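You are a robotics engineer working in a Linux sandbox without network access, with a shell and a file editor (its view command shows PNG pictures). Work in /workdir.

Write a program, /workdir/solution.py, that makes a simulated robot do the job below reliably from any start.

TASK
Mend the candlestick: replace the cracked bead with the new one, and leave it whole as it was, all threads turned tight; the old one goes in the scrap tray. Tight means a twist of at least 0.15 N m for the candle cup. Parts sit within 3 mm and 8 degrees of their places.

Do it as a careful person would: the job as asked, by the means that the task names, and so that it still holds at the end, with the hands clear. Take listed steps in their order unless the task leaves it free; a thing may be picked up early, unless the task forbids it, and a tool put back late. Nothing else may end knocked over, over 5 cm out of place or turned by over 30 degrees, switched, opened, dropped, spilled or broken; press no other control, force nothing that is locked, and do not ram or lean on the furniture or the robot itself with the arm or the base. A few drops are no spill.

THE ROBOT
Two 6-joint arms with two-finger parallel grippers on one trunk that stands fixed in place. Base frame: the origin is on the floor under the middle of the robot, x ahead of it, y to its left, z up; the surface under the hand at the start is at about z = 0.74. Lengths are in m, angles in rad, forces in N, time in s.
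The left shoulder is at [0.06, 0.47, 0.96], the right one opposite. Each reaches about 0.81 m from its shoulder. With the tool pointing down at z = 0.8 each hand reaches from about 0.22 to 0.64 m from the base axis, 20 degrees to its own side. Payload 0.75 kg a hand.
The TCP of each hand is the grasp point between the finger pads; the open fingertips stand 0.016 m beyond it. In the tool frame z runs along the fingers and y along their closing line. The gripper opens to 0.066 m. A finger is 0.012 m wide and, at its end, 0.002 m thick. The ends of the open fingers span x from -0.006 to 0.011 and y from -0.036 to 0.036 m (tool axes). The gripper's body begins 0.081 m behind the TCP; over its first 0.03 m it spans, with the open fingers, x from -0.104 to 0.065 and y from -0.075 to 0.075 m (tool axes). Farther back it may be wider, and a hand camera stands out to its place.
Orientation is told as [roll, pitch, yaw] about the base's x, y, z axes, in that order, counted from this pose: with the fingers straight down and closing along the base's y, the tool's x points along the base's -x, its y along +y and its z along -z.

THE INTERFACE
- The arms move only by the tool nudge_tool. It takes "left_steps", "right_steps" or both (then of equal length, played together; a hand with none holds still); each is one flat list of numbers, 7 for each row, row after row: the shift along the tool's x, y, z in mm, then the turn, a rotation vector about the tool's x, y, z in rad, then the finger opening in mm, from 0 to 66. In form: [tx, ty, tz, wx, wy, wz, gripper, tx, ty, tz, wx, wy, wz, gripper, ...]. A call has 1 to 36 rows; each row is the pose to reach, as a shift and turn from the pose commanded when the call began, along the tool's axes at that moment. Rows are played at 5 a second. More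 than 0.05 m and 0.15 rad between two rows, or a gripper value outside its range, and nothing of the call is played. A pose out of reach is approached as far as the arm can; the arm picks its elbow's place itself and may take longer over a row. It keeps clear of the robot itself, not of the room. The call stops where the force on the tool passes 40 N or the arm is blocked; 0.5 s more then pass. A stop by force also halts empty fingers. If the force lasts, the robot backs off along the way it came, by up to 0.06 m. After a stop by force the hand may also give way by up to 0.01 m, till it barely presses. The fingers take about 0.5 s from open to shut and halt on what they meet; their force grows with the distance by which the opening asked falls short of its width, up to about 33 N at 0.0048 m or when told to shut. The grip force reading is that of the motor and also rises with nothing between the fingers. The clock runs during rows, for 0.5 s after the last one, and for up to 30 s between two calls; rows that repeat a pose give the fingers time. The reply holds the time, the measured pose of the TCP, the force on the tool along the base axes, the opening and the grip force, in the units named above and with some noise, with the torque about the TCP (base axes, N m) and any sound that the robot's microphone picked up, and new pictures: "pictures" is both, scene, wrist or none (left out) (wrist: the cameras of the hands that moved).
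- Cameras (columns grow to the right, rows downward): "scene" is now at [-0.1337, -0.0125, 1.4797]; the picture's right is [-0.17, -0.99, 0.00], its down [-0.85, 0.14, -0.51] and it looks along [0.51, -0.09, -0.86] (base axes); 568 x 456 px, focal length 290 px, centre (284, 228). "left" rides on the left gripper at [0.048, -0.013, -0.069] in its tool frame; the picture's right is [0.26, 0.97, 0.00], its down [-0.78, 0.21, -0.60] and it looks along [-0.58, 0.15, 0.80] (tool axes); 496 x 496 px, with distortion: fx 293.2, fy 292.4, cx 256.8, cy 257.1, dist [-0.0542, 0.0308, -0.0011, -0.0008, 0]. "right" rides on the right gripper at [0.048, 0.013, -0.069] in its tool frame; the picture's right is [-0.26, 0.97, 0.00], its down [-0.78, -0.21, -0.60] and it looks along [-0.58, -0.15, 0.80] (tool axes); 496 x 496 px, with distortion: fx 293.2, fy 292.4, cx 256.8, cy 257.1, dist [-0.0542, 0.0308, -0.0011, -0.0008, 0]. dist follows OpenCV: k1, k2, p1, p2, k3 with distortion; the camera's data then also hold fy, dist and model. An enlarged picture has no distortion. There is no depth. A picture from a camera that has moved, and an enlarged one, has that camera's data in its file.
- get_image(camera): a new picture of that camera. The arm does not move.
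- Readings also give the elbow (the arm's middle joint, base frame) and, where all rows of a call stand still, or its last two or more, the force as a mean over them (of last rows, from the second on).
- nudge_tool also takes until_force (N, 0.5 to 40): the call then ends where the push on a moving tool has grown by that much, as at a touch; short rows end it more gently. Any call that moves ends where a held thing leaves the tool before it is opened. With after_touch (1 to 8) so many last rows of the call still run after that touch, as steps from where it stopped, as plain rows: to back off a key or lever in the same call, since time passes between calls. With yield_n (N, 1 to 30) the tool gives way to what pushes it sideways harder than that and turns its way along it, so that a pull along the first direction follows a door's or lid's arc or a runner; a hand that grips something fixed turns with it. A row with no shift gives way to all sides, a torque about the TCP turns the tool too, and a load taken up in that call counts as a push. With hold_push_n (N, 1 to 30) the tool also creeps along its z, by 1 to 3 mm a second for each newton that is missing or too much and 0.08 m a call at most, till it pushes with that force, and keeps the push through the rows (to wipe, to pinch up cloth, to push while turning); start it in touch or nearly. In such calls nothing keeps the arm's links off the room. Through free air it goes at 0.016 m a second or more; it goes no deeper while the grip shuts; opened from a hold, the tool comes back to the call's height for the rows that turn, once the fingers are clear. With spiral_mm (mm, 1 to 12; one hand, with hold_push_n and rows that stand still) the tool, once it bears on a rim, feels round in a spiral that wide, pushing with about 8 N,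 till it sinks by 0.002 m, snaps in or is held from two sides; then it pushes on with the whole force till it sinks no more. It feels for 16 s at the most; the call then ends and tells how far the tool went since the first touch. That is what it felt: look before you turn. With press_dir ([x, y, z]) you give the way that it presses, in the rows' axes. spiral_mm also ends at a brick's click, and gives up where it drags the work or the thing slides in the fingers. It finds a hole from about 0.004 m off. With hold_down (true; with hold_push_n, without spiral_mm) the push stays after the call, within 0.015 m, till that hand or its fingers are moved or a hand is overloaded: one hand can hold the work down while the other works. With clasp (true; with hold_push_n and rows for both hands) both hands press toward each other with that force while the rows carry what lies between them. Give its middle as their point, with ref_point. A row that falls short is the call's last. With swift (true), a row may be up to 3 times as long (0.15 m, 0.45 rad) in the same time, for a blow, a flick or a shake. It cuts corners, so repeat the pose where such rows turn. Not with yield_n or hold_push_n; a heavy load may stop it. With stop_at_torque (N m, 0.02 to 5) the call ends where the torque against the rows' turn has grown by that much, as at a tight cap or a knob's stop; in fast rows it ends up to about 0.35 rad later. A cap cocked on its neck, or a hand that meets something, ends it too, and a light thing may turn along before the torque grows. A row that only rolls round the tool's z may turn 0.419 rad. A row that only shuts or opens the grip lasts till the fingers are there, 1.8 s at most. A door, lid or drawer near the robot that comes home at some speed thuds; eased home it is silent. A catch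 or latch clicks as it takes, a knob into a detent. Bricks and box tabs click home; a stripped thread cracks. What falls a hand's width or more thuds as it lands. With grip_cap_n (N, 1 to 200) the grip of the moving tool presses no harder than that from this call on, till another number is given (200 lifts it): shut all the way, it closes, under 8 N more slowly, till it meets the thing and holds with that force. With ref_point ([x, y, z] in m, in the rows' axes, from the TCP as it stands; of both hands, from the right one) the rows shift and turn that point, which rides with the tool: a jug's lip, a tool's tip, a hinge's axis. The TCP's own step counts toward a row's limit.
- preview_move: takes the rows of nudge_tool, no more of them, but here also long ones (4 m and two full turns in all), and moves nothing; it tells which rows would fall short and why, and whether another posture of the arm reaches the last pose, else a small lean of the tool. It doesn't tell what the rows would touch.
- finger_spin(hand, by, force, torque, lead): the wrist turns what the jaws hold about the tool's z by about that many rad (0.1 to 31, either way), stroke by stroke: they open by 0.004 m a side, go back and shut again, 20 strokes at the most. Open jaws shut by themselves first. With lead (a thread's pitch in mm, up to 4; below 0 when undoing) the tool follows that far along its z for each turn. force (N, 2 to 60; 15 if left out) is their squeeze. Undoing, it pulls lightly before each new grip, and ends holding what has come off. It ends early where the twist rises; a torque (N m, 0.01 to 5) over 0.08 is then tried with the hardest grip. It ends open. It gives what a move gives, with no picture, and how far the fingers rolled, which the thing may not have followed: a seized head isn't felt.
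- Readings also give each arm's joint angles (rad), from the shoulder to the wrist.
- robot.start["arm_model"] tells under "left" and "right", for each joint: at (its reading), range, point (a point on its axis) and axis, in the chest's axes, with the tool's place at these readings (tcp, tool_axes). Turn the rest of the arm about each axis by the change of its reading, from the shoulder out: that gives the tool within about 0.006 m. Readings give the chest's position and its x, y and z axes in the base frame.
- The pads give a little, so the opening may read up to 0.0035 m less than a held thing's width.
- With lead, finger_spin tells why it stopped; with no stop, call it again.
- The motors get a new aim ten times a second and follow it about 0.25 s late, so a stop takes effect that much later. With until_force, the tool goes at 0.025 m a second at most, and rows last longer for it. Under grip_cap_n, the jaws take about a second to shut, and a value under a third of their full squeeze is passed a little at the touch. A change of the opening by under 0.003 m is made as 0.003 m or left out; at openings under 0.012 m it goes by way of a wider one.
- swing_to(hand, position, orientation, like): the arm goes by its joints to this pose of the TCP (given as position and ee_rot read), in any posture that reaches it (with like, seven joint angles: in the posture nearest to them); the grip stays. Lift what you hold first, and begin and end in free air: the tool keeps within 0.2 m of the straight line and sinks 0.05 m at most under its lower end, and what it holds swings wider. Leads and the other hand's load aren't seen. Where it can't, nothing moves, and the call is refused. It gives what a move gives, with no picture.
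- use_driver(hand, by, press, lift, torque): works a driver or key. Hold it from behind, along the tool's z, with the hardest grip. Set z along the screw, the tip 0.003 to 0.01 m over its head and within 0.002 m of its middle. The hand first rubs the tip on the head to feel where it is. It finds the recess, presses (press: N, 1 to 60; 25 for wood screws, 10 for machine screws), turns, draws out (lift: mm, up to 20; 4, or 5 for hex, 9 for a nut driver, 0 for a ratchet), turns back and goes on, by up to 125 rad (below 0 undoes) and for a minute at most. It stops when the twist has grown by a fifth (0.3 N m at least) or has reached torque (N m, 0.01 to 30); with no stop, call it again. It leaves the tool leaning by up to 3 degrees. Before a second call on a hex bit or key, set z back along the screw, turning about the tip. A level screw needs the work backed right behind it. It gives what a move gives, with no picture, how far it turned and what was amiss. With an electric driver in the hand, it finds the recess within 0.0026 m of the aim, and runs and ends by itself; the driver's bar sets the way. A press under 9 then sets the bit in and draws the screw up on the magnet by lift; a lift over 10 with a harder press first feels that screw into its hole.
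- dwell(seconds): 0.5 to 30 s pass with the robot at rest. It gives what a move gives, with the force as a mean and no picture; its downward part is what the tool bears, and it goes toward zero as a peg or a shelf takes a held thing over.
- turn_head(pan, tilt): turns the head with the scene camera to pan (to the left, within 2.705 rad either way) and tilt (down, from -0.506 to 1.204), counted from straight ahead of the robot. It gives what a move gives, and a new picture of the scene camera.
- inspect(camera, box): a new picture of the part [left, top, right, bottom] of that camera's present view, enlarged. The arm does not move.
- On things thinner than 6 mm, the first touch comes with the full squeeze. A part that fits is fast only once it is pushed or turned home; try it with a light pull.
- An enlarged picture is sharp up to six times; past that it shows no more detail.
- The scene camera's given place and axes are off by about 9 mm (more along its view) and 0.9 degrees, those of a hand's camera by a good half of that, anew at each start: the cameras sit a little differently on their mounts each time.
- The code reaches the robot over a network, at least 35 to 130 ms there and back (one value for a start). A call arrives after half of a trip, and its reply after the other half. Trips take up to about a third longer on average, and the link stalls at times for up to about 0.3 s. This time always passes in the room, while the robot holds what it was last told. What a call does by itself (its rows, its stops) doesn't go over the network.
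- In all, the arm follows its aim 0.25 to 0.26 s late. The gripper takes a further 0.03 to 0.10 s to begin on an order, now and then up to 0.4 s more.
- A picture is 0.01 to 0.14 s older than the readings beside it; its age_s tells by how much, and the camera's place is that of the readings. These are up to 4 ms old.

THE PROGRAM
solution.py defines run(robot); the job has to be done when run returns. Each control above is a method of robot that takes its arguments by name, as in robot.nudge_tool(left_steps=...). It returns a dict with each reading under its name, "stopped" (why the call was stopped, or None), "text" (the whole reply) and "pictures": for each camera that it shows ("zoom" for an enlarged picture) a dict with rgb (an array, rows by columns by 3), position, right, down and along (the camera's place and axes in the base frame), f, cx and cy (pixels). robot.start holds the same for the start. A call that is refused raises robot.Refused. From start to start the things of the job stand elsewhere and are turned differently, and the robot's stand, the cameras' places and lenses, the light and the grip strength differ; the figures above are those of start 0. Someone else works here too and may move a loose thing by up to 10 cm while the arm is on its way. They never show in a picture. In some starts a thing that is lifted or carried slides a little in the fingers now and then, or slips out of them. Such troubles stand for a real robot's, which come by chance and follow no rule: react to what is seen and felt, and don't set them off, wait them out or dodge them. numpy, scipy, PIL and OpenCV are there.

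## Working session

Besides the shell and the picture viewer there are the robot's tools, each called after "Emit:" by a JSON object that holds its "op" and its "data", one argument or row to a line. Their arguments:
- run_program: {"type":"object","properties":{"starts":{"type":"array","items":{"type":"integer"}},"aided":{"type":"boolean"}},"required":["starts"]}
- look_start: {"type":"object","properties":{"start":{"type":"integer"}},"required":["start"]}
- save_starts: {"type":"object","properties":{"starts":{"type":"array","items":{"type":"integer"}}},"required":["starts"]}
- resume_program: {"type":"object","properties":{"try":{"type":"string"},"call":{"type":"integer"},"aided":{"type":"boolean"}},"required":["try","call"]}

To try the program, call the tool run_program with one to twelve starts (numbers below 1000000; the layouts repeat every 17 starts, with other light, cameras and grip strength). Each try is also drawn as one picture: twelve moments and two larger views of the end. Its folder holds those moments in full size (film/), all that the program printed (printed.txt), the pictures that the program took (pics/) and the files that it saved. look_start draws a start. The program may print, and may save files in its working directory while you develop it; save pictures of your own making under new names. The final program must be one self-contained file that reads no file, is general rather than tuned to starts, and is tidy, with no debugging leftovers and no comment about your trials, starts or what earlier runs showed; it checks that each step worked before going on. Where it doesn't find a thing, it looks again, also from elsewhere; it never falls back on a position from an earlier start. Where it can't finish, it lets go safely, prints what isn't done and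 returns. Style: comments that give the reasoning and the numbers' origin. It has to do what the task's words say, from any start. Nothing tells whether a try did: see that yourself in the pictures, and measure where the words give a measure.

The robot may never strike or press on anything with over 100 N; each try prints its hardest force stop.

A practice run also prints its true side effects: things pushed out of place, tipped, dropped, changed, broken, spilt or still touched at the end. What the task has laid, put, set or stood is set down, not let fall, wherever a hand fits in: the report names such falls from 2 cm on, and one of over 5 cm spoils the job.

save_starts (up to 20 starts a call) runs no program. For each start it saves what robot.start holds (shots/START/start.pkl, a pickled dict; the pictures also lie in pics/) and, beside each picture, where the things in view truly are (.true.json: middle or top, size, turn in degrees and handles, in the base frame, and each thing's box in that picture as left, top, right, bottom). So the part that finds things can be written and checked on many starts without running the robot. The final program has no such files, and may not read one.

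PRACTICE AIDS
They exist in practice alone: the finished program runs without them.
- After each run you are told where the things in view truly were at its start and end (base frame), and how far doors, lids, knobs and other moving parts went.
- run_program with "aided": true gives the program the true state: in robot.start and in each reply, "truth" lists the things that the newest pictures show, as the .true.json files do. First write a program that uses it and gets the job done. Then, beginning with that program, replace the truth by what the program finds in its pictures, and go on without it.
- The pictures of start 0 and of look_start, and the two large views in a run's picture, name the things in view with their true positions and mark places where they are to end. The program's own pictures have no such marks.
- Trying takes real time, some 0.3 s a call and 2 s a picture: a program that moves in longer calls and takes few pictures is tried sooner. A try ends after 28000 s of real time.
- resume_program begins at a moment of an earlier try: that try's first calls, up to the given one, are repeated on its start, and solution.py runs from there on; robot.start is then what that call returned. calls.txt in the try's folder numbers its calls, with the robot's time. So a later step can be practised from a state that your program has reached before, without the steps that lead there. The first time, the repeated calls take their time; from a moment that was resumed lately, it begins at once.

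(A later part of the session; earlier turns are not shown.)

View /workdir/m.png

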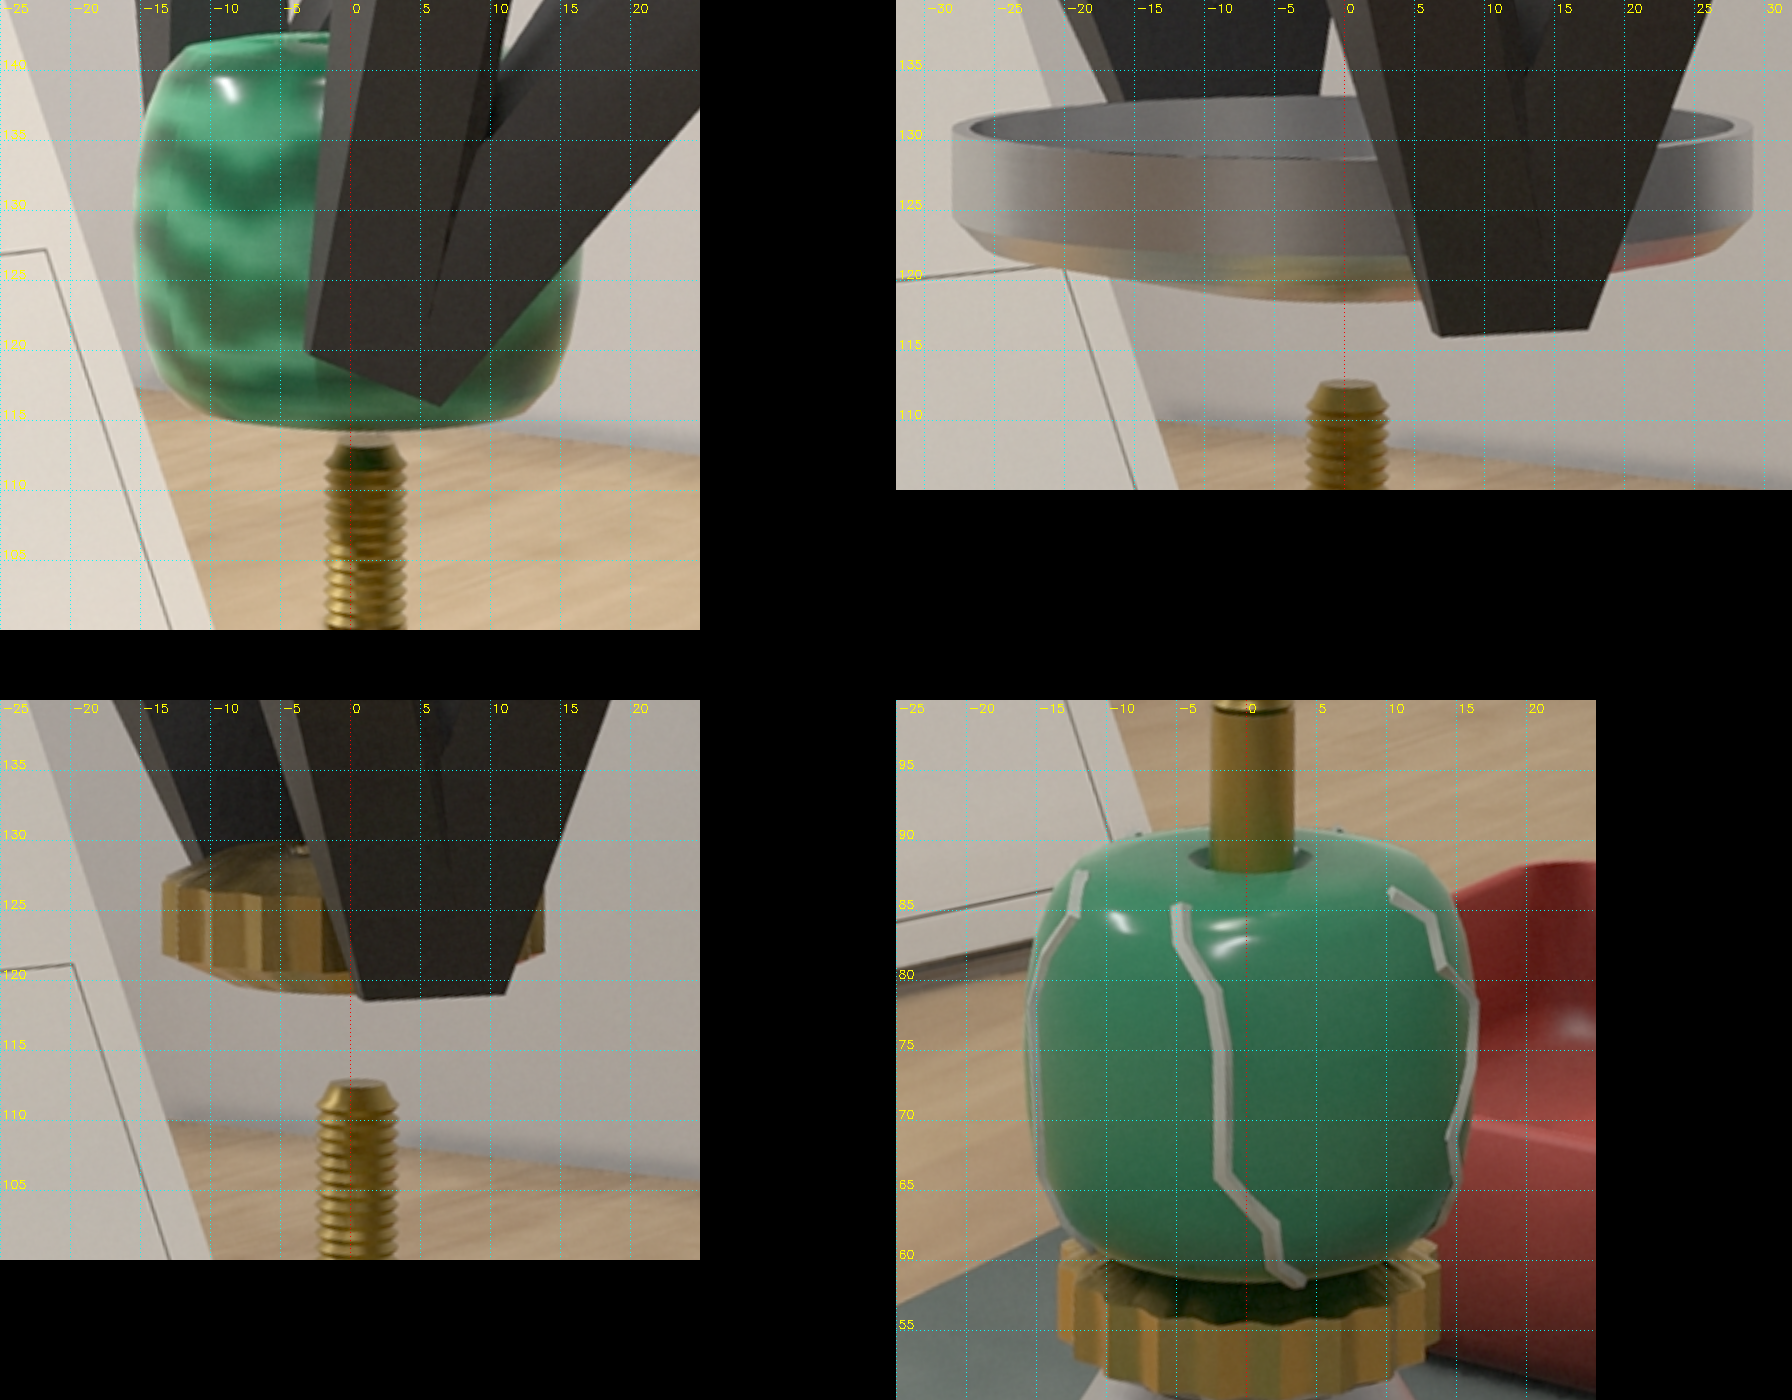

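```bash
cd /workdir && ls -la . src && wc -l src/* && cat mk.sh && cat src/a_base.py
```

```text
.:
total 1824
drwxr-xr-x  8 agent agent    4096 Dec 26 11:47 .
drwxr-xr-x 22 root  root     4096 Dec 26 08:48 ..
drwxr-xr-x  2 agent agent    4096 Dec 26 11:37 __pycache__
-rw-r--r--  1 agent agent    1031 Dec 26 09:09 an1.py
-rw-r--r--  1 agent agent     851 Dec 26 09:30 an10.py
-rw-r--r--  1 agent agent    1116 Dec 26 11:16 an11.py
-rw-r--r--  1 agent agent    2087 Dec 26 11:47 an12.py
-rw-r--r--  1 agent agent     765 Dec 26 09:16 an2.py
-rw-r--r--  1 agent agent    1220 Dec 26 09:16 an3.py
-rw-r--r--  1 agent agent    1706 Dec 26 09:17 an4.py
-rw-r--r--  1 agent agent    2181 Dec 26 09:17 an5.py
-rw-r--r--  1 agent agent     372 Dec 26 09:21 an6.py
-rw-r--r--  1 agent agent    4447 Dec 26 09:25 an7.py
-rw-r--r--  1 agent agent     864 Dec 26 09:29 an8.py
-rw-r--r--  1 agent agent     755 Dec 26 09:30 an9.py
-rw-r--r--  1 agent agent    1254 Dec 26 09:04 kin.py
-rw-r--r--  1 agent agent    2905 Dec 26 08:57 lib0.py
-rw-r--r--  1 agent agent 1663217 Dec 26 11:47 m.png
-rwxr-xr-x  1 agent agent     307 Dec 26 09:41 mk.sh
-rw-r--r--  1 agent agent     487 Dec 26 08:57 mont.py
-rw-r--r--  1 agent agent     964 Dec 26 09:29 off.py
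drwxr-xr-x  2 agent agent    4096 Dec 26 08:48 pics
-rw-r--r--  1 agent agent     947 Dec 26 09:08 plot.py
drwxr-xr-x 24 agent agent    4096 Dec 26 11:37 runs
-rw-r--r--  1 agent agent     501 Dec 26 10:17 sh.py
drwxr-xr-x 19 agent agent    4096 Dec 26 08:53 shots
-rw-r--r--  1 agent agent   42242 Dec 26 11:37 solution.py
drwxr-xr-x  2 agent agent    4096 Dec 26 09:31 src
drwxr-xr-x  3 agent agent    4096 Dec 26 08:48 start0
-rw-r--r--  1 agent agent    4487 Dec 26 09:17 vis0.py
-rw-r--r--  1 agent agent     828 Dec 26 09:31 x1.py
-rw-r--r--  1 agent agent    1530 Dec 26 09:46 x2.py
-rw-r--r--  1 agent agent    1770 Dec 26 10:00 x3.py
-rw-r--r--  1 agent agent    2153 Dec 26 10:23 x4.py
-rw-r--r--  1 agent agent    2975 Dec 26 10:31 x5.py
-rw-r--r--  1 agent agent    1556 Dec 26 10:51 x6.py
-rw-r--r--  1 agent agent    2578 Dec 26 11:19 x7.py
-rw-r--r--  1 agent agent    1717 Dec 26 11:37 x8.py

src:
total 60
drwxr-xr-x 2 agent agent 4096 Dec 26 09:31 .
drwxr-xr-x 8 agent agent 4096 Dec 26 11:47 ..
-rw-r--r-- 1 agent agent 4120 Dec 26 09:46 a_base.py
-rw-r--r-- 1 agent agent 8874 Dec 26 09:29 b_view.py
-rw-r--r-- 1 agent agent 4503 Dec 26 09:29 c_calib.py
-rw-r--r-- 1 agent agent 9008 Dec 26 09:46 d_hand.py
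-rw-r--r-- 1 agent agent 3496 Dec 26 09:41 dev.py
-rw-r--r-- 1 agent agent 4783 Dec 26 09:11 dev_arm.py
  115 src/a_base.py
  185 src/b_view.py
   91 src/c_calib.py
  188 src/d_hand.py
   62 src/dev.py
   94 src/dev_arm.py
  735 total
#!/bin/bash
# dev build: core + dev helpers + the given experiment (+ checkpoint file)
cd /workdir; cat src/a_base.py src/b_view.py src/c_calib.py src/d_hand.py src/dev.py > solution.py
if [ -n "$2" ]; then echo "BLOB='$(cat $2)'" >> solution.py; fi
cat $1 >> solution.py; python3 -m py_compile solution.py
import cv2
import numpy as np
from scipy.linalg import block_diag
from scipy.spatial.transform import Rotation

UP = np.array([0.0, 0.0, 1.0])
TOOL_DOWN = np.diag([-1.0, 1.0, -1.0])      # tool axes at roll = pitch = yaw = 0


def unit(v):
    return np.asarray(v, float) / np.linalg.norm(v)


def turn(vector):
    """Rotation matrix of a rotation vector."""
    return cv2.Rodrigues(np.asarray(vector, float))[0]


def turn_of(matrix):
    """Rotation vector of a rotation matrix."""
    return Rotation.from_matrix(matrix).as_rotvec()


def frame(R, p):
    T = np.eye(4)
    T[:3, :3], T[:3, 3] = R, p
    return T


def inverse(T):
    return frame(T[:3, :3].T, -T[:3, :3].T @ T[:3, 3])


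def apply(T, points):
    return np.asarray(points, float) @ T[:3, :3].T + T[:3, 3]


def shifted(T, by):
    return frame(T[:3, :3], T[:3, 3] + by)


def wrapped(angle):
    return (angle + np.pi) % (2 * np.pi) - np.pi


def between(A, B, share, spin):
    """The pose this share of the way from A to B, on a way that turns by spin about the vertical."""
    rest = turn_of(turn(-spin * UP) @ B[:3, :3] @ A[:3, :3].T)
    return frame(turn(share * spin * UP) @ turn(share * rest) @ A[:3, :3], A[:3, 3] + share * (B[:3, 3] - A[:3, 3]))


def apart(A, B):
    """Distance and angle between two poses."""
    return np.linalg.norm(A[:3, 3] - B[:3, 3]), np.linalg.norm(turn_of(A[:3, :3] @ B[:3, :3].T))


def tool_pose(p, yaw, lean=0.0):
    """Fingers down, leaning forward (away from the hand camera) by lean, the whole turned by yaw."""
    return frame(turn(UP * yaw) @ turn([0.0, -lean, 0.0]) @ TOOL_DOWN, p)


class Chain:
    """Forward and inverse kinematics from robot.start["arm_model"]."""

    def __init__(self, start, side):
        model = start["arm_model"][side]
        chest = frame(np.array(start["chest axes"], float).T, start["chest position"])
        self.used = [i for i, axis in enumerate(model["axis"]) if np.linalg.norm(axis) > 0.5]
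        self.at = np.array(model["at"])[self.used]
        self.range = np.array(model["range"])[self.used]
        self.axes = np.array([unit(model["axis"][i]) for i in self.used]) @ chest[:3, :3].T
        self.points = apply(chest, np.array(model["point"])[self.used])
        u, _, v = np.linalg.svd(np.array(model["tool_axes"]).T)
        self.tool = chest @ frame(u @ v, model["tcp"])
        self.shoulder = self.points[1]

    def links(self, q):
        """The tool's pose, and each joint's axis and a point on it."""
        T, axes, points = np.eye(4), [], []
        for axis, point, angle in zip(self.axes, self.points, q - self.at):
            axes.append(T[:3, :3] @ axis)
            points.append(T[:3, :3] @ point + T[:3, 3])
            R = turn(axis * angle)
            T = T @ frame(R, point - R @ point)
        return T @ self.tool, np.array(axes), np.array(points)

    def pose(self, q):
        return self.links(q)[0]

    def jacobian(self, q):
        T, axes, points = self.links(q)
        return T, np.vstack([np.cross(axes, T[:3, 3] - points).T, axes.T])

    def weight(self, q):
        """Rough torque of gravity on each joint (N m), from masses at elbow, wrist and hand."""
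        T, axes, points = self.links(q)
        masses = ((2, 5.0, points[2]), (3, 6.0, points[4]), (5, 8.0, (points[4] + T[:3, 3]) / 2))
        torque = np.zeros(6)
        for joints, newtons, place in masses:
            lever = place - points[:joints]
            torque[:joints] += newtons * (axes[:joints, 1] * lever[:, 0] - axes[:joints, 0] * lever[:, 1])
        return torque

    def joints(self, T, near):
        """Joint angles for the pose T in the posture of near, or None if it is out of reach."""
        q = np.array(near, float)
        for _ in range(40):
            now, J = self.jacobian(q)
            miss = np.r_[T[:3, 3] - now[:3, 3], turn_of(T[:3, :3] @ now[:3, :3].T)]
            if np.abs(miss).max() < 1e-6:
                return q
            step = np.linalg.solve(J.T @ J + 1e-7 * np.eye(6), J.T @ miss)
            q += step * min(1.0, 0.3 / np.abs(step).max())
            q[2] = max(q[2], 0.02)
        return None
```

```bash
cd /workdir && cat src/b_view.py src/c_calib.py
```

```text
class View:
    """A picture with its lens and the pose that the robot gives for its camera."""

    def __init__(self, picture):
        self.rgb = np.asarray(picture["rgb"], np.float32)
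        self.focal = np.array([picture["f"], picture.get("fy", picture["f"])])
        self.centre = np.array([picture["cx"], picture["cy"]]) - 0.5    # cx, cy count from the corner
        self.dist = np.array(picture.get("dist", np.zeros(5)), float)
        u, _, v = np.linalg.svd(np.c_[picture["right"], picture["down"], picture["along"]])
        self.given = frame(u @ v, picture["position"])
        self.pose = self.given          # the best known pose in the world

    def project(self, points, camera=None):
        """Pixels of points; camera is the camera's pose in the points' frame."""
        camera = self.pose if camera is None else camera
        p = (np.asarray(points, float) - camera[:3, 3]) @ camera[:3, :3]
        depth = np.maximum(p[..., 2], 1e-3)
        x, y = p[..., 0] / depth, p[..., 1] / depth
        r2 = np.minimum(x * x + y * y, 3.0)
        k1, k2, p1, p2, k3 = self.dist
        gain = 1 + r2 * (k1 + r2 * (k2 + r2 * k3))
        bent = np.stack([x * gain + 2 * p1 * x * y + p2 * (r2 + 2 * x * x),
                         y * gain + 2 * p2 * x * y + p1 * (r2 + 2 * y * y)], -1)
        return bent * self.focal + self.centre

    def colours(self, pixels, image=None):
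        """Colours at a 2-D array of pixels; NaN outside the picture."""
        pixels = np.clip(pixels, -1e4, 1e4).astype(np.float32)
        return cv2.remap(self.rgb if image is None else image, pixels[..., 0], pixels[..., 1],
                         cv2.INTER_LINEAR, borderMode=cv2.BORDER_CONSTANT, borderValue=(np.nan,) * 4)

    def normals(self, camera, points, tangents, outwards):
        """Pixels of an outline, and its unit normals in the picture, pointing outward."""
        pixels = self.project(points, camera)
        along = self.project(points + 1e-4 * tangents, camera) - pixels
        normals = along[:, ::-1] * [1, -1] / (np.linalg.norm(along, axis=1)[:, None] + 1e-12)
        side = ((self.project(points + 1e-4 * outwards, camera) - pixels) * normals).sum(1)
        return pixels, normals * np.where(side < 0, -1, 1)[:, None]


# Edges are sought in colour profiles across the outline, sampled every half pixel from inside
# to outside. A rule turns profiles into edge strengths: zero where the edge is of the wrong kind.
MARGIN = 10     # samples at each end of a profile that only serve the rules


def ahead(profile, samples):
    return np.roll(profile, -samples, axis=1)


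def rise(profile):
    return ahead(profile, 2) - ahead(profile, -2)


def warmth(rgb):
    """Above 0.15 for wood, above 0.7 for the red tray, below zero for the green board."""
    return (rgb[..., 0] - rgb[..., 1]) / (rgb.mean(-1) + 8)


def wood_to_board(profile):
    warm, light = warmth(profile), profile.mean(-1)
    inside, outside = ahead(warm, -6), ahead(warm, 7)
    fits = (inside > 0.1) & (inside < 0.6) & (outside < inside - 0.15) & (outside < 0.04)
    fits &= (ahead(light, 7) > 30) & (ahead(light, -6) > 35)
    return -rise(profile[..., 0] - 0.9 * profile[..., 1]), fits, 5.0


def black_to_light(profile):
    light = profile.mean(-1)
    return rise(light), ahead(light, -5) < np.minimum(70, 0.7 * ahead(light, 5)), 12.0


def any_edge(profile):
    return np.linalg.norm(rise(profile), axis=-1), True, 10.0


def find_edges(view, camera, outline, reach, rule):
    """For each point of the outline, the best edge within reach pixels along its normal."""
    points = outline[0]
    pixels, normals = view.normals(camera, *outline)
    offsets = np.arange(-2 * reach - MARGIN, 2 * reach + MARGIN + 1) / 2
    line = pixels[:, None] + offsets[:, None] * normals[:, None]
    beside = (normals[:, ::-1] * [1, -1])[:, None]
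    profile = sum(view.colours(line + k * beside) for k in (-1, 0, 1)) / 3
    seen = ~np.isnan(profile[:, len(offsets) // 2, 0]) & (apply(inverse(camera), points)[:, 2] > 0.02)
    with np.errstate(invalid="ignore"):
        strength, fits, least = rule(profile)
    strength = np.nan_to_num(strength)
    peaks = fits & (strength >= ahead(strength, 1)) & (strength >= ahead(strength, -1))
    # of two edges of like strength the nearer one is taken
    score = np.where(peaks, strength / (1 + (offsets / reach) ** 2), 0)[:, MARGIN:-MARGIN]
    best = score.argmax(1) + MARGIN
    top = strength[np.arange(len(best)), best]
    window = best[:, None] + np.arange(-3, 4)
    weight = np.maximum(np.take_along_axis(strength, window, 1) - 0.5 * top[:, None], 0)
    offset = (weight * offsets[window]).sum(1) / (weight.sum(1) + 1e-9)
    found = seen & (score.max(1) > 0) & (top > least)
    return found, pixels + offset[:, None] * normals, normals


def fit_edges(view, outline_from, camera_at, prior, cov, reaches, rule, start=None):
    """Adjust parameters so that a known outline falls on the picture's edges.

    camera_at(x) is the camera's pose in the outline's frame, outline_from(eye) the outline as seen
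    from there. Returns x, its covariance, and for each point of the outline whether it met an edge.
    """
    x = np.array(prior if start is None else start, float)
    n = len(x)
    stiffness = np.zeros((n + 1, n + 1))
    stiffness[:n, :n] = np.linalg.inv(cov)
    stiffness[n, n] = 1 / 0.3 ** 2      # blur and glare shift all edges alike, by some 0.3 px
    bias = 0.0
    for reach in reaches:
        camera = camera_at(x)
        outline = outline_from(camera[:3, 3])
        found, pixels, normals = find_edges(view, camera, outline, reach, rule)
        points, pixels, normals = outline[0][found], pixels[found], normals[found]

        def misses(at):
            return ((view.project(points, camera_at(at)) - pixels) * normals).sum(1)

        miss = misses(x)
        J = np.stack([(misses(x + 1e-6 * e) - miss) / 1e-6 for e in np.eye(n)] + [np.ones(len(miss))], 1)
        step = np.r_[np.zeros(n), bias]
        for scale in np.geomspace(reach / 2, max(0.5, reach / 10), 8):
            # neighbouring points share their errors, so each counts as 0.7 px; outliers fade out
            weight = 1 / (1 + ((miss + J @ step) / scale) ** 2) ** 2 / max(0.7, scale) ** 2
            information = stiffness + (J.T * weight) @ J
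            step = -np.linalg.solve(information, (J.T * weight) @ miss + stiffness @ np.r_[x - prior, 0])
        x, bias = x + step[:n], step[n]
    met = found.copy()
    met[found] = np.abs(miss + J @ step) < 1.0
    return x, np.linalg.inv(information)[:n, :n], met


def circle(radius, z, count):
    """Outline of a circle about the z axis: points, tangents and outward directions."""
    angle = np.arange(count) * 2 * np.pi / count
    out = np.c_[np.cos(angle), np.sin(angle), np.zeros(count)]
    return radius * out + z * UP, np.cross(UP, out), out


def segment(a, b, outward, count):
    a, b = np.asarray(a, float), np.asarray(b, float)
    return np.linspace(a, b, count), np.tile(unit(b - a), (count, 1)), np.tile(unit(outward), (count, 1))


def joined(outlines):
    return tuple(np.vstack(column) for column in zip(*outlines))


# The repair board, in its own frame: origin on its top in the middle of the wooden ring that
# seats the candlestick's foot, y along its length. Sizes as measured in pictures.
BOARD_HALF = np.array([0.12, 0.25])
RING_RADIUS, RING_HEIGHT, RING_POINTS = 0.0503, 0.004, 100


def board_outline(eye):
    """The ring's outer edge, then those edges of the board behind which the table shows."""
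    points, tangents, out = circle(RING_RADIUS, RING_HEIGHT, RING_POINTS)
    # where the ring's side faces the camera, its shaded wall blurs the edge: about half of it counts
    facing = ((eye - points) * out).sum(1) > 0
    points[facing, 2] = 0.6 * RING_HEIGHT
    parts = [(points, tangents, out)]
    for axis in (0, 1):
        for sign in (-1, 1):
            normal, along = sign * np.eye(3)[axis], np.eye(3)[1 - axis] * (BOARD_HALF[1 - axis] - 0.012)
            if eye @ normal < BOARD_HALF[axis]:
                middle = normal * BOARD_HALF[axis]
                parts.append(segment(middle - along, middle + along, -normal, int(400 * BOARD_HALF[1 - axis])))
    return joined(parts)


def finger_outline(gap):
    """The three straight edges of each fingertip that the hand camera sees, in tool axes."""
    parts = []
    for side in (-1, 1):
        def at(x, y, z):
            return np.array([x / 1000, side * (y / 1000 + gap / 2), z / 1000])
        # millimetres, fitted to enlarged pictures at several openings
        parts += [segment(at(-1.8, 0.0, 14.5), at(-9.0, 1.9, -6.0), [-1, -side, 0], 14),
                  segment(at(0.7, -0.15, 16.0), at(6.8, -0.15, 16.0), [0, -side / 2, 1], 10),
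                  segment(at(8.95, 1.65, 15.0), at(12.0, 9.7, -2.0), [1, side, 1], 14)]
    return joined(parts)


class Calibration:
    """Where one hand and its camera truly are, learnt from every picture of the board.

    The readings differ from the truth by an offset in each joint, by joints that give under the
    arm's weight, by the stand's place, and by the camera's seat on its mount. A Kalman filter
    holds these; its slow drift lets the newest pictures decide near the present pose.
    """
    OFFSET, GIVE, STAND, MOUNT = slice(0, 6), slice(6, 10), slice(10, 13), slice(13, 19)
    SPREAD = np.r_[0.025, 0.02, 0.02, 0.05, 0.05, 0.05, 0.003, 0.003, 0.01, 0.01, [0.01] * 3, [0.005] * 3, [0.008] * 3]
    DRIFT = np.r_[[0.0003] * 6, [0.0] * 4, [0.0001] * 3, [0.00002] * 6]
    JITTER = np.r_[[0.00015] * 3, [0.0005] * 3]     # what the model misses in a single picture

    def __init__(self, chain):
        self.chain = chain
        self.x = np.zeros(len(self.SPREAD))
        self.cov = np.diag(self.SPREAD ** 2)

    def errors(self, q, x):
        return x[self.OFFSET] + np.r_[0, x[self.GIVE], 0] * self.chain.weight(q)

    def tool(self, q, x=None):
        """The tool's true pose at these joint readings."""
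        x = self.x if x is None else x
        return shifted(self.chain.pose(q + self.errors(q, x)), x[self.STAND])

    def joints(self, T, near):
        """The joint readings at which the tool truly has the pose T, or None."""
        true = self.chain.joints(shifted(T, -self.x[self.STAND]), near + self.errors(near, self.x))
        if true is None:
            return None
        return true - self.errors(true - self.errors(near, self.x), self.x)

    def mount(self, nominal, x=None):
        """The camera's true pose in tool axes."""
        seat = (self.x if x is None else x)[self.MOUNT]
        return frame(turn(seat[3:]) @ nominal[:3, :3], nominal[:3, 3] + seat[:3])

    def see_fingers(self, view, nominal, gap, reaches):
        outline = finger_outline(gap)
        x, cov, met = fit_edges(view, lambda eye: outline, lambda x: self.mount(nominal, x),
                                self.x, self.cov, reaches, black_to_light)
        # each fingertip has to show most of its edges
        if min(met[:len(met) // 2].mean(), met[len(met) // 2:].mean()) < 0.6:
            return False
        self.x, self.cov = x, cov
        return True

    def see_board(self, view, nominal, q, board):
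        """Learn from the board in this picture, and set the view's pose. False if it isn't seen."""
        n = len(self.x)
        to_board = inverse(board)

        def camera_at(x):
            return to_board @ self.tool(q, x) @ self.mount(nominal, x) @ frame(turn(x[n + 3:]), x[n:n + 3])

        prior = np.r_[self.x, np.zeros(6)]
        cov = block_diag(self.cov + np.diag(self.DRIFT ** 2), np.diag(self.JITTER ** 2))
        view.pose = board @ camera_at(prior)
        # how far off the ring may be in the picture sets the reach of the search
        middle = view.project(np.zeros(3), camera_at(prior))
        J = np.stack([(view.project(np.zeros(3), camera_at(prior + 1e-6 * e)) - middle) / 1e-6
                      for e in np.eye(n + 6)], 1)
        spread = J @ cov @ J.T
        reach = int(np.clip(4 * np.sqrt(np.trace(spread)), 6, 70))
        start = prior
        if reach > 10:
            start = prior + cov @ J.T @ np.linalg.solve(spread, ring_shift(view, camera_at(prior), reach))
        reaches = (min(reach, 20), min(reach, 10), 5, 3)
        x, cov, met = fit_edges(view, board_outline, camera_at, prior, cov, reaches, wood_to_board, start)
        self.last = (met[:RING_POINTS].sum(), met[RING_POINTS:].sum(), reach)
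        if met[:RING_POINTS].sum() < 20 and (reach > 10 or met.sum() < 50):
            return False
        self.x, self.cov = x[:n], cov[:n, :n]
        view.pose = board @ camera_at(x)
        return True


def ring_shift(view, camera, reach):
    """The shift in pixels that best lays the wooden ring on the picture."""
    warm = warmth(cv2.GaussianBlur(view.rgb, (0, 0), 1.0))
    wood, green = ((warm > 0.12) & (warm < 0.6)).astype(np.float32), (warm < 0.03).astype(np.float32)
    shifts = np.stack(np.meshgrid(*[np.arange(-reach, reach + 1, 2)] * 2), -1).reshape(-1, 1, 2)

    def sample(image, radius):
        pixels = view.project(circle(radius, RING_HEIGHT, 48)[0], camera)
        return np.nan_to_num(view.colours(pixels + shifts, image))

    score = sample(wood, 0.93 * RING_RADIUS) * sample(green, 1.12 * RING_RADIUS) * sample(green, 0.75 * RING_RADIUS)
    return shifts[score.sum(1).argmax(), 0]
```

```bash
cd /workdir && cat src/d_hand.py src/dev.py
```

```text
class Trouble(Exception):
    """A step could not be done."""


class Link:
    """The robot, with its newest readings."""

    def __init__(self, robot):
        self.robot, self.now = robot, robot.start

    def call(self, control, **arguments):
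        reply = getattr(self.robot, control)(**arguments)
        if "right_position" in reply:
            self.now = reply
        return reply

    def picture(self, camera, box=None):
        if box is None:
            return View(self.call("get_image", camera=camera)["pictures"][camera])
        return View(self.call("inspect", camera=camera, box=[int(b) for b in box])["pictures"]["zoom"])


class Hand:
    """Moves one hand to true poses, in spite of its soft and sticking joints.

    A joint rests anywhere within a band around its sagged command: it moves only once the command
    leads by the band's half width. So each row is worked out in joint space, with that lead added
    in the direction each joint has to go. Middle and width of each band are learnt on the way.
    """
    SAG = np.array([0, 0.003, 0.003, 0, 0, 0])                          # rad per N m of weight
    HALF_BAND = np.array([0.003, 0.014, 0.006, 0.002, 0.002, 0.002])    # rad, measured in slow sweeps
    SCATTER = np.array([0.0015, 0.003, 0.004, 0.002, 0.003, 0.002])     # rad, where a joint comes to rest

    def __init__(self, link, side):
        self.link, self.side = link, side
        self.chain = Chain(link.robot.start, side)
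        self.calibration = Calibration(self.chain)
        self.aim = self.reading()       # the pose last commanded, in the robot's own terms
        self.opening = min(66.0, 1000 * self.gap())
        self.band = np.c_[np.zeros(6), self.HALF_BAND]
        self.band_cov = np.array([np.diag([(1.5 * s) ** 2, (0.25 * h) ** 2]) for s, h in zip(self.SCATTER, self.HALF_BAND)])
        self.nominal = None             # the camera's given pose in tool axes

    def value(self, name):
        return self.link.now[f"{self.side}_{name}"]

    def gap(self):
        return self.value("finger_gap")

    def reading(self):
        return frame(Rotation.from_euler("xyz", self.value("ee_rot")).as_matrix() @ TOOL_DOWN, self.value("position"))

    def joints(self):
        """Joint angles; worked back from the pose, which is read more finely than they are."""
        coarse = np.array(self.value("joint angles"))[self.chain.used]
        fine = self.chain.joints(self.reading(), coarse)
        return coarse if fine is None else fine

    def pose(self):
        return self.calibration.tool(self.joints())

    def heading(self, point):
        """The direction from the shoulder to this point: at that yaw the wrist's roll is in its middle."""
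        return np.arctan2(*(point - self.chain.shoulder)[1::-1])

    def yaw(self, T):
        """The yaw of a pose, counted so that the wrist rolls through its middle and not against its stop."""
        heading = self.heading(T[:3, 3])
        return heading + wrapped(np.arctan2(-T[0, 1], T[1, 1]) - heading)

    def command_for(self, q, lead):
        """The pose to command so that the joints rest at q; lead runs from -1 to 1 across each band."""
        return self.chain.pose(q - self.SAG * self.chain.weight(q) - self.band[:, 0] + lead * self.band[:, 1])

    def play(self, aims, **options):
        """Send commanded poses as rows. The robot takes 36 in a call."""
        for first in range(0, len(aims), 36):
            batch, rows = aims[first:first + 36], []
            for aim in batch:
                step = inverse(self.aim) @ aim
                rows += [*(1000 * step[:3, 3]), *turn_of(step[:3, :3]), self.opening]
            reply = self.link.call("nudge_tool", **{f"{self.side}_steps": [float(v) for v in rows]}, **options)
            self.aim = batch[-1]
            if reply["stopped"]:
                self.aim = self.command_for(self.joints(), 0)
                return False
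        return True

    def swing(self, goal):
        """A long move in free air. As it names its goal outright, the command is known after it."""
        rpy = Rotation.from_matrix(goal[:3, :3] @ TOOL_DOWN.T).as_euler("xyz")
        self.link.call("swing_to", hand=self.side, position=[float(v) for v in goal[:3, 3]],
                       orientation=[float(v) for v in rpy])
        self.aim = goal

    def route(self, goals, stride, q=None):
        """Joint readings, row by row, along straight lines through these true poses; None if out of reach."""
        route = [self.joints() if q is None else q]
        start = self.calibration.tool(route[0])
        for goal in goals:
            spin = self.yaw(goal) - self.yaw(start)
            distance, angle = apart(start, between(start, goal, 0.1, spin))
            rows = int(np.ceil(10 * max(distance / stride, angle / 0.11, 0.001)))
            for row in range(1, rows + 1):
                route.append(self.calibration.joints(between(start, goal, row / rows, spin), route[-1]))
                if route[-1] is None:
                    return None
            start = goal
        return np.array(route)

    def move(self, *goals, stride=0.02, free=True, **options):
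        """Go through these true poses. With free, nothing is touched, so the miss teaches the bands."""
        route = self.route(goals, stride)
        if route is None:
            raise Trouble(f"the {self.side} arm can't reach its goal")
        ways, way, mark = [], np.zeros(6), route[0]
        for q in route[1:]:
            moves = np.abs(q - mark) > 0.0006       # a joint with less to go is left where it sticks
            way, mark = np.where(moves, np.sign(q - mark), way), np.where(moves, q, mark)
            ways.append(way)
        # first take up the bands, and at the end go back toward their middles, where the arm stays put
        aims = [self.command_for(route[0], 0.7 * ways[0])]
        aims += [self.command_for(q, way) for q, way in zip(route[1:], ways)]
        aims += [aims[-1], self.command_for(route[-1], 0.3 * way)]
        done = self.play(aims, **options)
        if done and free:
            self.learn_bands(self.joints() - route[-1], way, np.abs(route[-1] - route[0])[:5].max())
        return done

    def learn_bands(self, miss, way, travel):
        for j in range(6):
            cov = self.band_cov[j] + np.diag([0.03 + 2 * travel ** 2, 0.002]) * self.SCATTER[j] ** 2
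            if way[j]:
                seen = np.array([1.0, -way[j]])
                gain = cov @ seen / (seen @ cov @ seen + self.SCATTER[j] ** 2)
                self.band[j] += gain * np.clip(miss[j], -4 * self.SCATTER[j], 4 * self.SCATTER[j])
                cov = cov - np.outer(gain, seen @ cov)
            self.band_cov[j] = cov

    def miss(self, goal):
        """Sideways and upward distance (m) and angle (rad) from the goal."""
        now = self.pose()
        off = now[:3, 3] - goal[:3, 3]
        return np.hypot(off[0], off[1]), off[2], apart(now, goal)[1]

    def settle(self, goal, sideways=0.0005, upright=0.001, tries=8, **options):
        """Move and correct until the hand rests this near the goal."""
        for _ in range(tries):
            self.move(goal, **options)
            across, up, angle = self.miss(goal)
            if across < sideways and abs(up) < upright and angle < 0.008:
                return True
        return False

    def grip(self, opening, force=None):
        """Set the opening (mm); with force (N), the squeeze is held to that."""
        self.opening = opening
        self.play([self.aim] * 2, **({} if force is None else {"grip_cap_n": force}))
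        return self.gap()

    def look(self, board, point=None, radius=None):
        """A picture from this hand's camera with its true pose; enlarged around a point if one is given."""
        box = None
        if point is not None:
            box = self.box(point, radius)
        view = self.link.picture(self.side, box)
        nominal = inverse(self.reading()) @ view.given
        if box is None:
            self.nominal, self.lens = nominal, view
        view.sees_board = self.calibration.see_board(view, nominal, self.joints(), board)
        view.mount = self.calibration.mount(nominal)
        return view

    def box(self, point, radius):
        """The square of the camera's view that holds a ball of this radius."""
        camera = self.pose() @ self.calibration.mount(self.nominal)
        size = self.lens.rgb.shape[0]
        half = np.clip(self.lens.focal[0] * radius / np.linalg.norm(point - camera[:3, 3]), size / 12, size / 2)
        middle = np.clip(self.lens.project(point, camera), half, size - half)
        return [*(middle - half), *(middle + half)]

    def find_fingers(self):
        """Seat the camera on its mount by the fingertips in its picture."""
        view = self.link.picture(self.side)
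        self.nominal, self.lens = inverse(self.reading()) @ view.given, view
        return self.calibration.see_fingers(view, self.nominal, self.gap(), (40, 25, 12, 6, 3))

import pickle, sys
np.set_printoptions(precision=4, suppress=True, linewidth=170)
_LOG = open('log.txt', 'w')
def log(*a, **k): print(*a, **k, file=_LOG); _LOG.flush()
SHOTS = []
def keep(tag, view, hand=None, **more):
    d = dict(view.__dict__); d['rgb'] = view.rgb.astype(np.uint8)
    SHOTS.append(dict(tag=tag, view=d, tool=None if hand is None else hand.pose(), gap=None if hand is None else hand.gap(), **more))
    return view
def dump(**more): pickle.dump((SHOTS, more), open('d.pkl', 'wb'))
def show(hand, tag=''):
    r = hand.link.now; h = hand.side; T = hand.pose()
    log(tag,'t',r['t'],'true',np.round(T[:3,3]*1000,1),'F',r[h+'_contact_force'],'T',r[h+'_wrist_torque'],'gap',r[h+'_finger_gap'],'gf',r[h+'_grasp_force'],'stop',r['stopped'])
    ex=[l for l in r['text'].split('\n') if not l.startswith(('t:','left_','right_','chest','head pan')) and 'joints allow' not in l]
    if ex: log('    ',ex)
def truth(r, names=None):
    T={}; s=''
    for t in r.get('truth') or []:
        T.setdefault(t['name'],t)
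        if names and any(n in t['name'] for n in names) and 'centre' in t: s+=f" | {t['name'].split()[-1]} {t.get('centre')} y{t.get('yaw')} t{t.get('tilt')}"
    if names: log('      T',s)
    return T
def state_save(name, **objs): pickle.dump({k: {a: b for a, b in (o.__dict__ if hasattr(o,'__dict__') else {'v': o}).items()} for k, o in objs.items()}, open(name, 'wb'))
def devsetup(robot):
    link=Link(robot); R=Hand(link,'right'); L=Hand(link,'left')
    C=np.array(truth(robot.start)['candlestick foot']['centre'])*[1,1,0]+[0,0,0.752]; board=frame(np.eye(3),C)
    for H,sg in ((L,1),(R,-1)):
        H.swing(tool_pose([0.33,0.40*sg,0.95],0)); H.grip(48); log('fingers',H.find_fingers(),H.calibration.x[13:16])
    head=np.arctan2(*(C-R.chain.shoulder)[1::-1]); fw=np.array([np.cos(head),np.sin(head),0])
    for d,z,yaw,lean in ((0.10,0.23,0,0),(0.05,0.20,1.0,0),(0.05,0.20,-1.2,0),(0.08,0.17,0,0.3)):
        R.move(tool_pose(C-d*fw+z*UP,head+yaw,lean)); v=R.look(board); log(v.sees_board,R.calibration.last)
    return link,R,L,C,board,head,fw

# ---- checkpoints for resume_program
import base64, zlib
CALLS=[0]
_call=Link.call
def _counted(self, control, **a):
    CALLS[0]+=1
    return _call(self, control, **a)
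Link.call=_counted
def _strip(o):
    d={k:v for k,v in o.__dict__.items() if k not in ('link','robot')}
    return d
def hand_state(H):
    d=dict(aim=H.aim,opening=H.opening,band=H.band,band_cov=H.band_cov,nominal=H.nominal,x=H.calibration.x,cov=H.calibration.cov,chain=H.chain.__dict__)
    if hasattr(H,'lens'): d['lens']=dict(H.lens.__dict__,rgb=np.zeros((496,1,1),np.uint8))
    return d
def checkpoint(name,R,L,**more):
    s=dict(R=hand_state(R),L=hand_state(L),more=more,call=CALLS[0])
    open(f'ck_{name}.txt','w').write(base64.b64encode(zlib.compress(pickle.dumps(s))).decode())
    log('CHECKPOINT',name,CALLS[0])
def restore(robot,blob):
    s=pickle.loads(zlib.decompress(base64.b64decode(blob))); link=Link(robot); out=[]; CALLS[0]=s['call']
    for side,d in (('right',s['R']),('left',s['L'])):
        H=Hand.__new__(Hand); H.link=link; H.side=side; H.chain=Chain.__new__(Chain); H.chain.__dict__=d['chain']
        H.calibration=Calibration(H.chain); H.calibration.x=d['x']; H.calibration.cov=d['cov']
        for k in ('aim','opening','band','band_cov','nominal'): setattr(H,k,d[k])
        if 'lens' in d: H.lens=View.__new__(View); H.lens.__dict__=d['lens']
        out.append(H)
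    return link,out[0],out[1],s['more']
```

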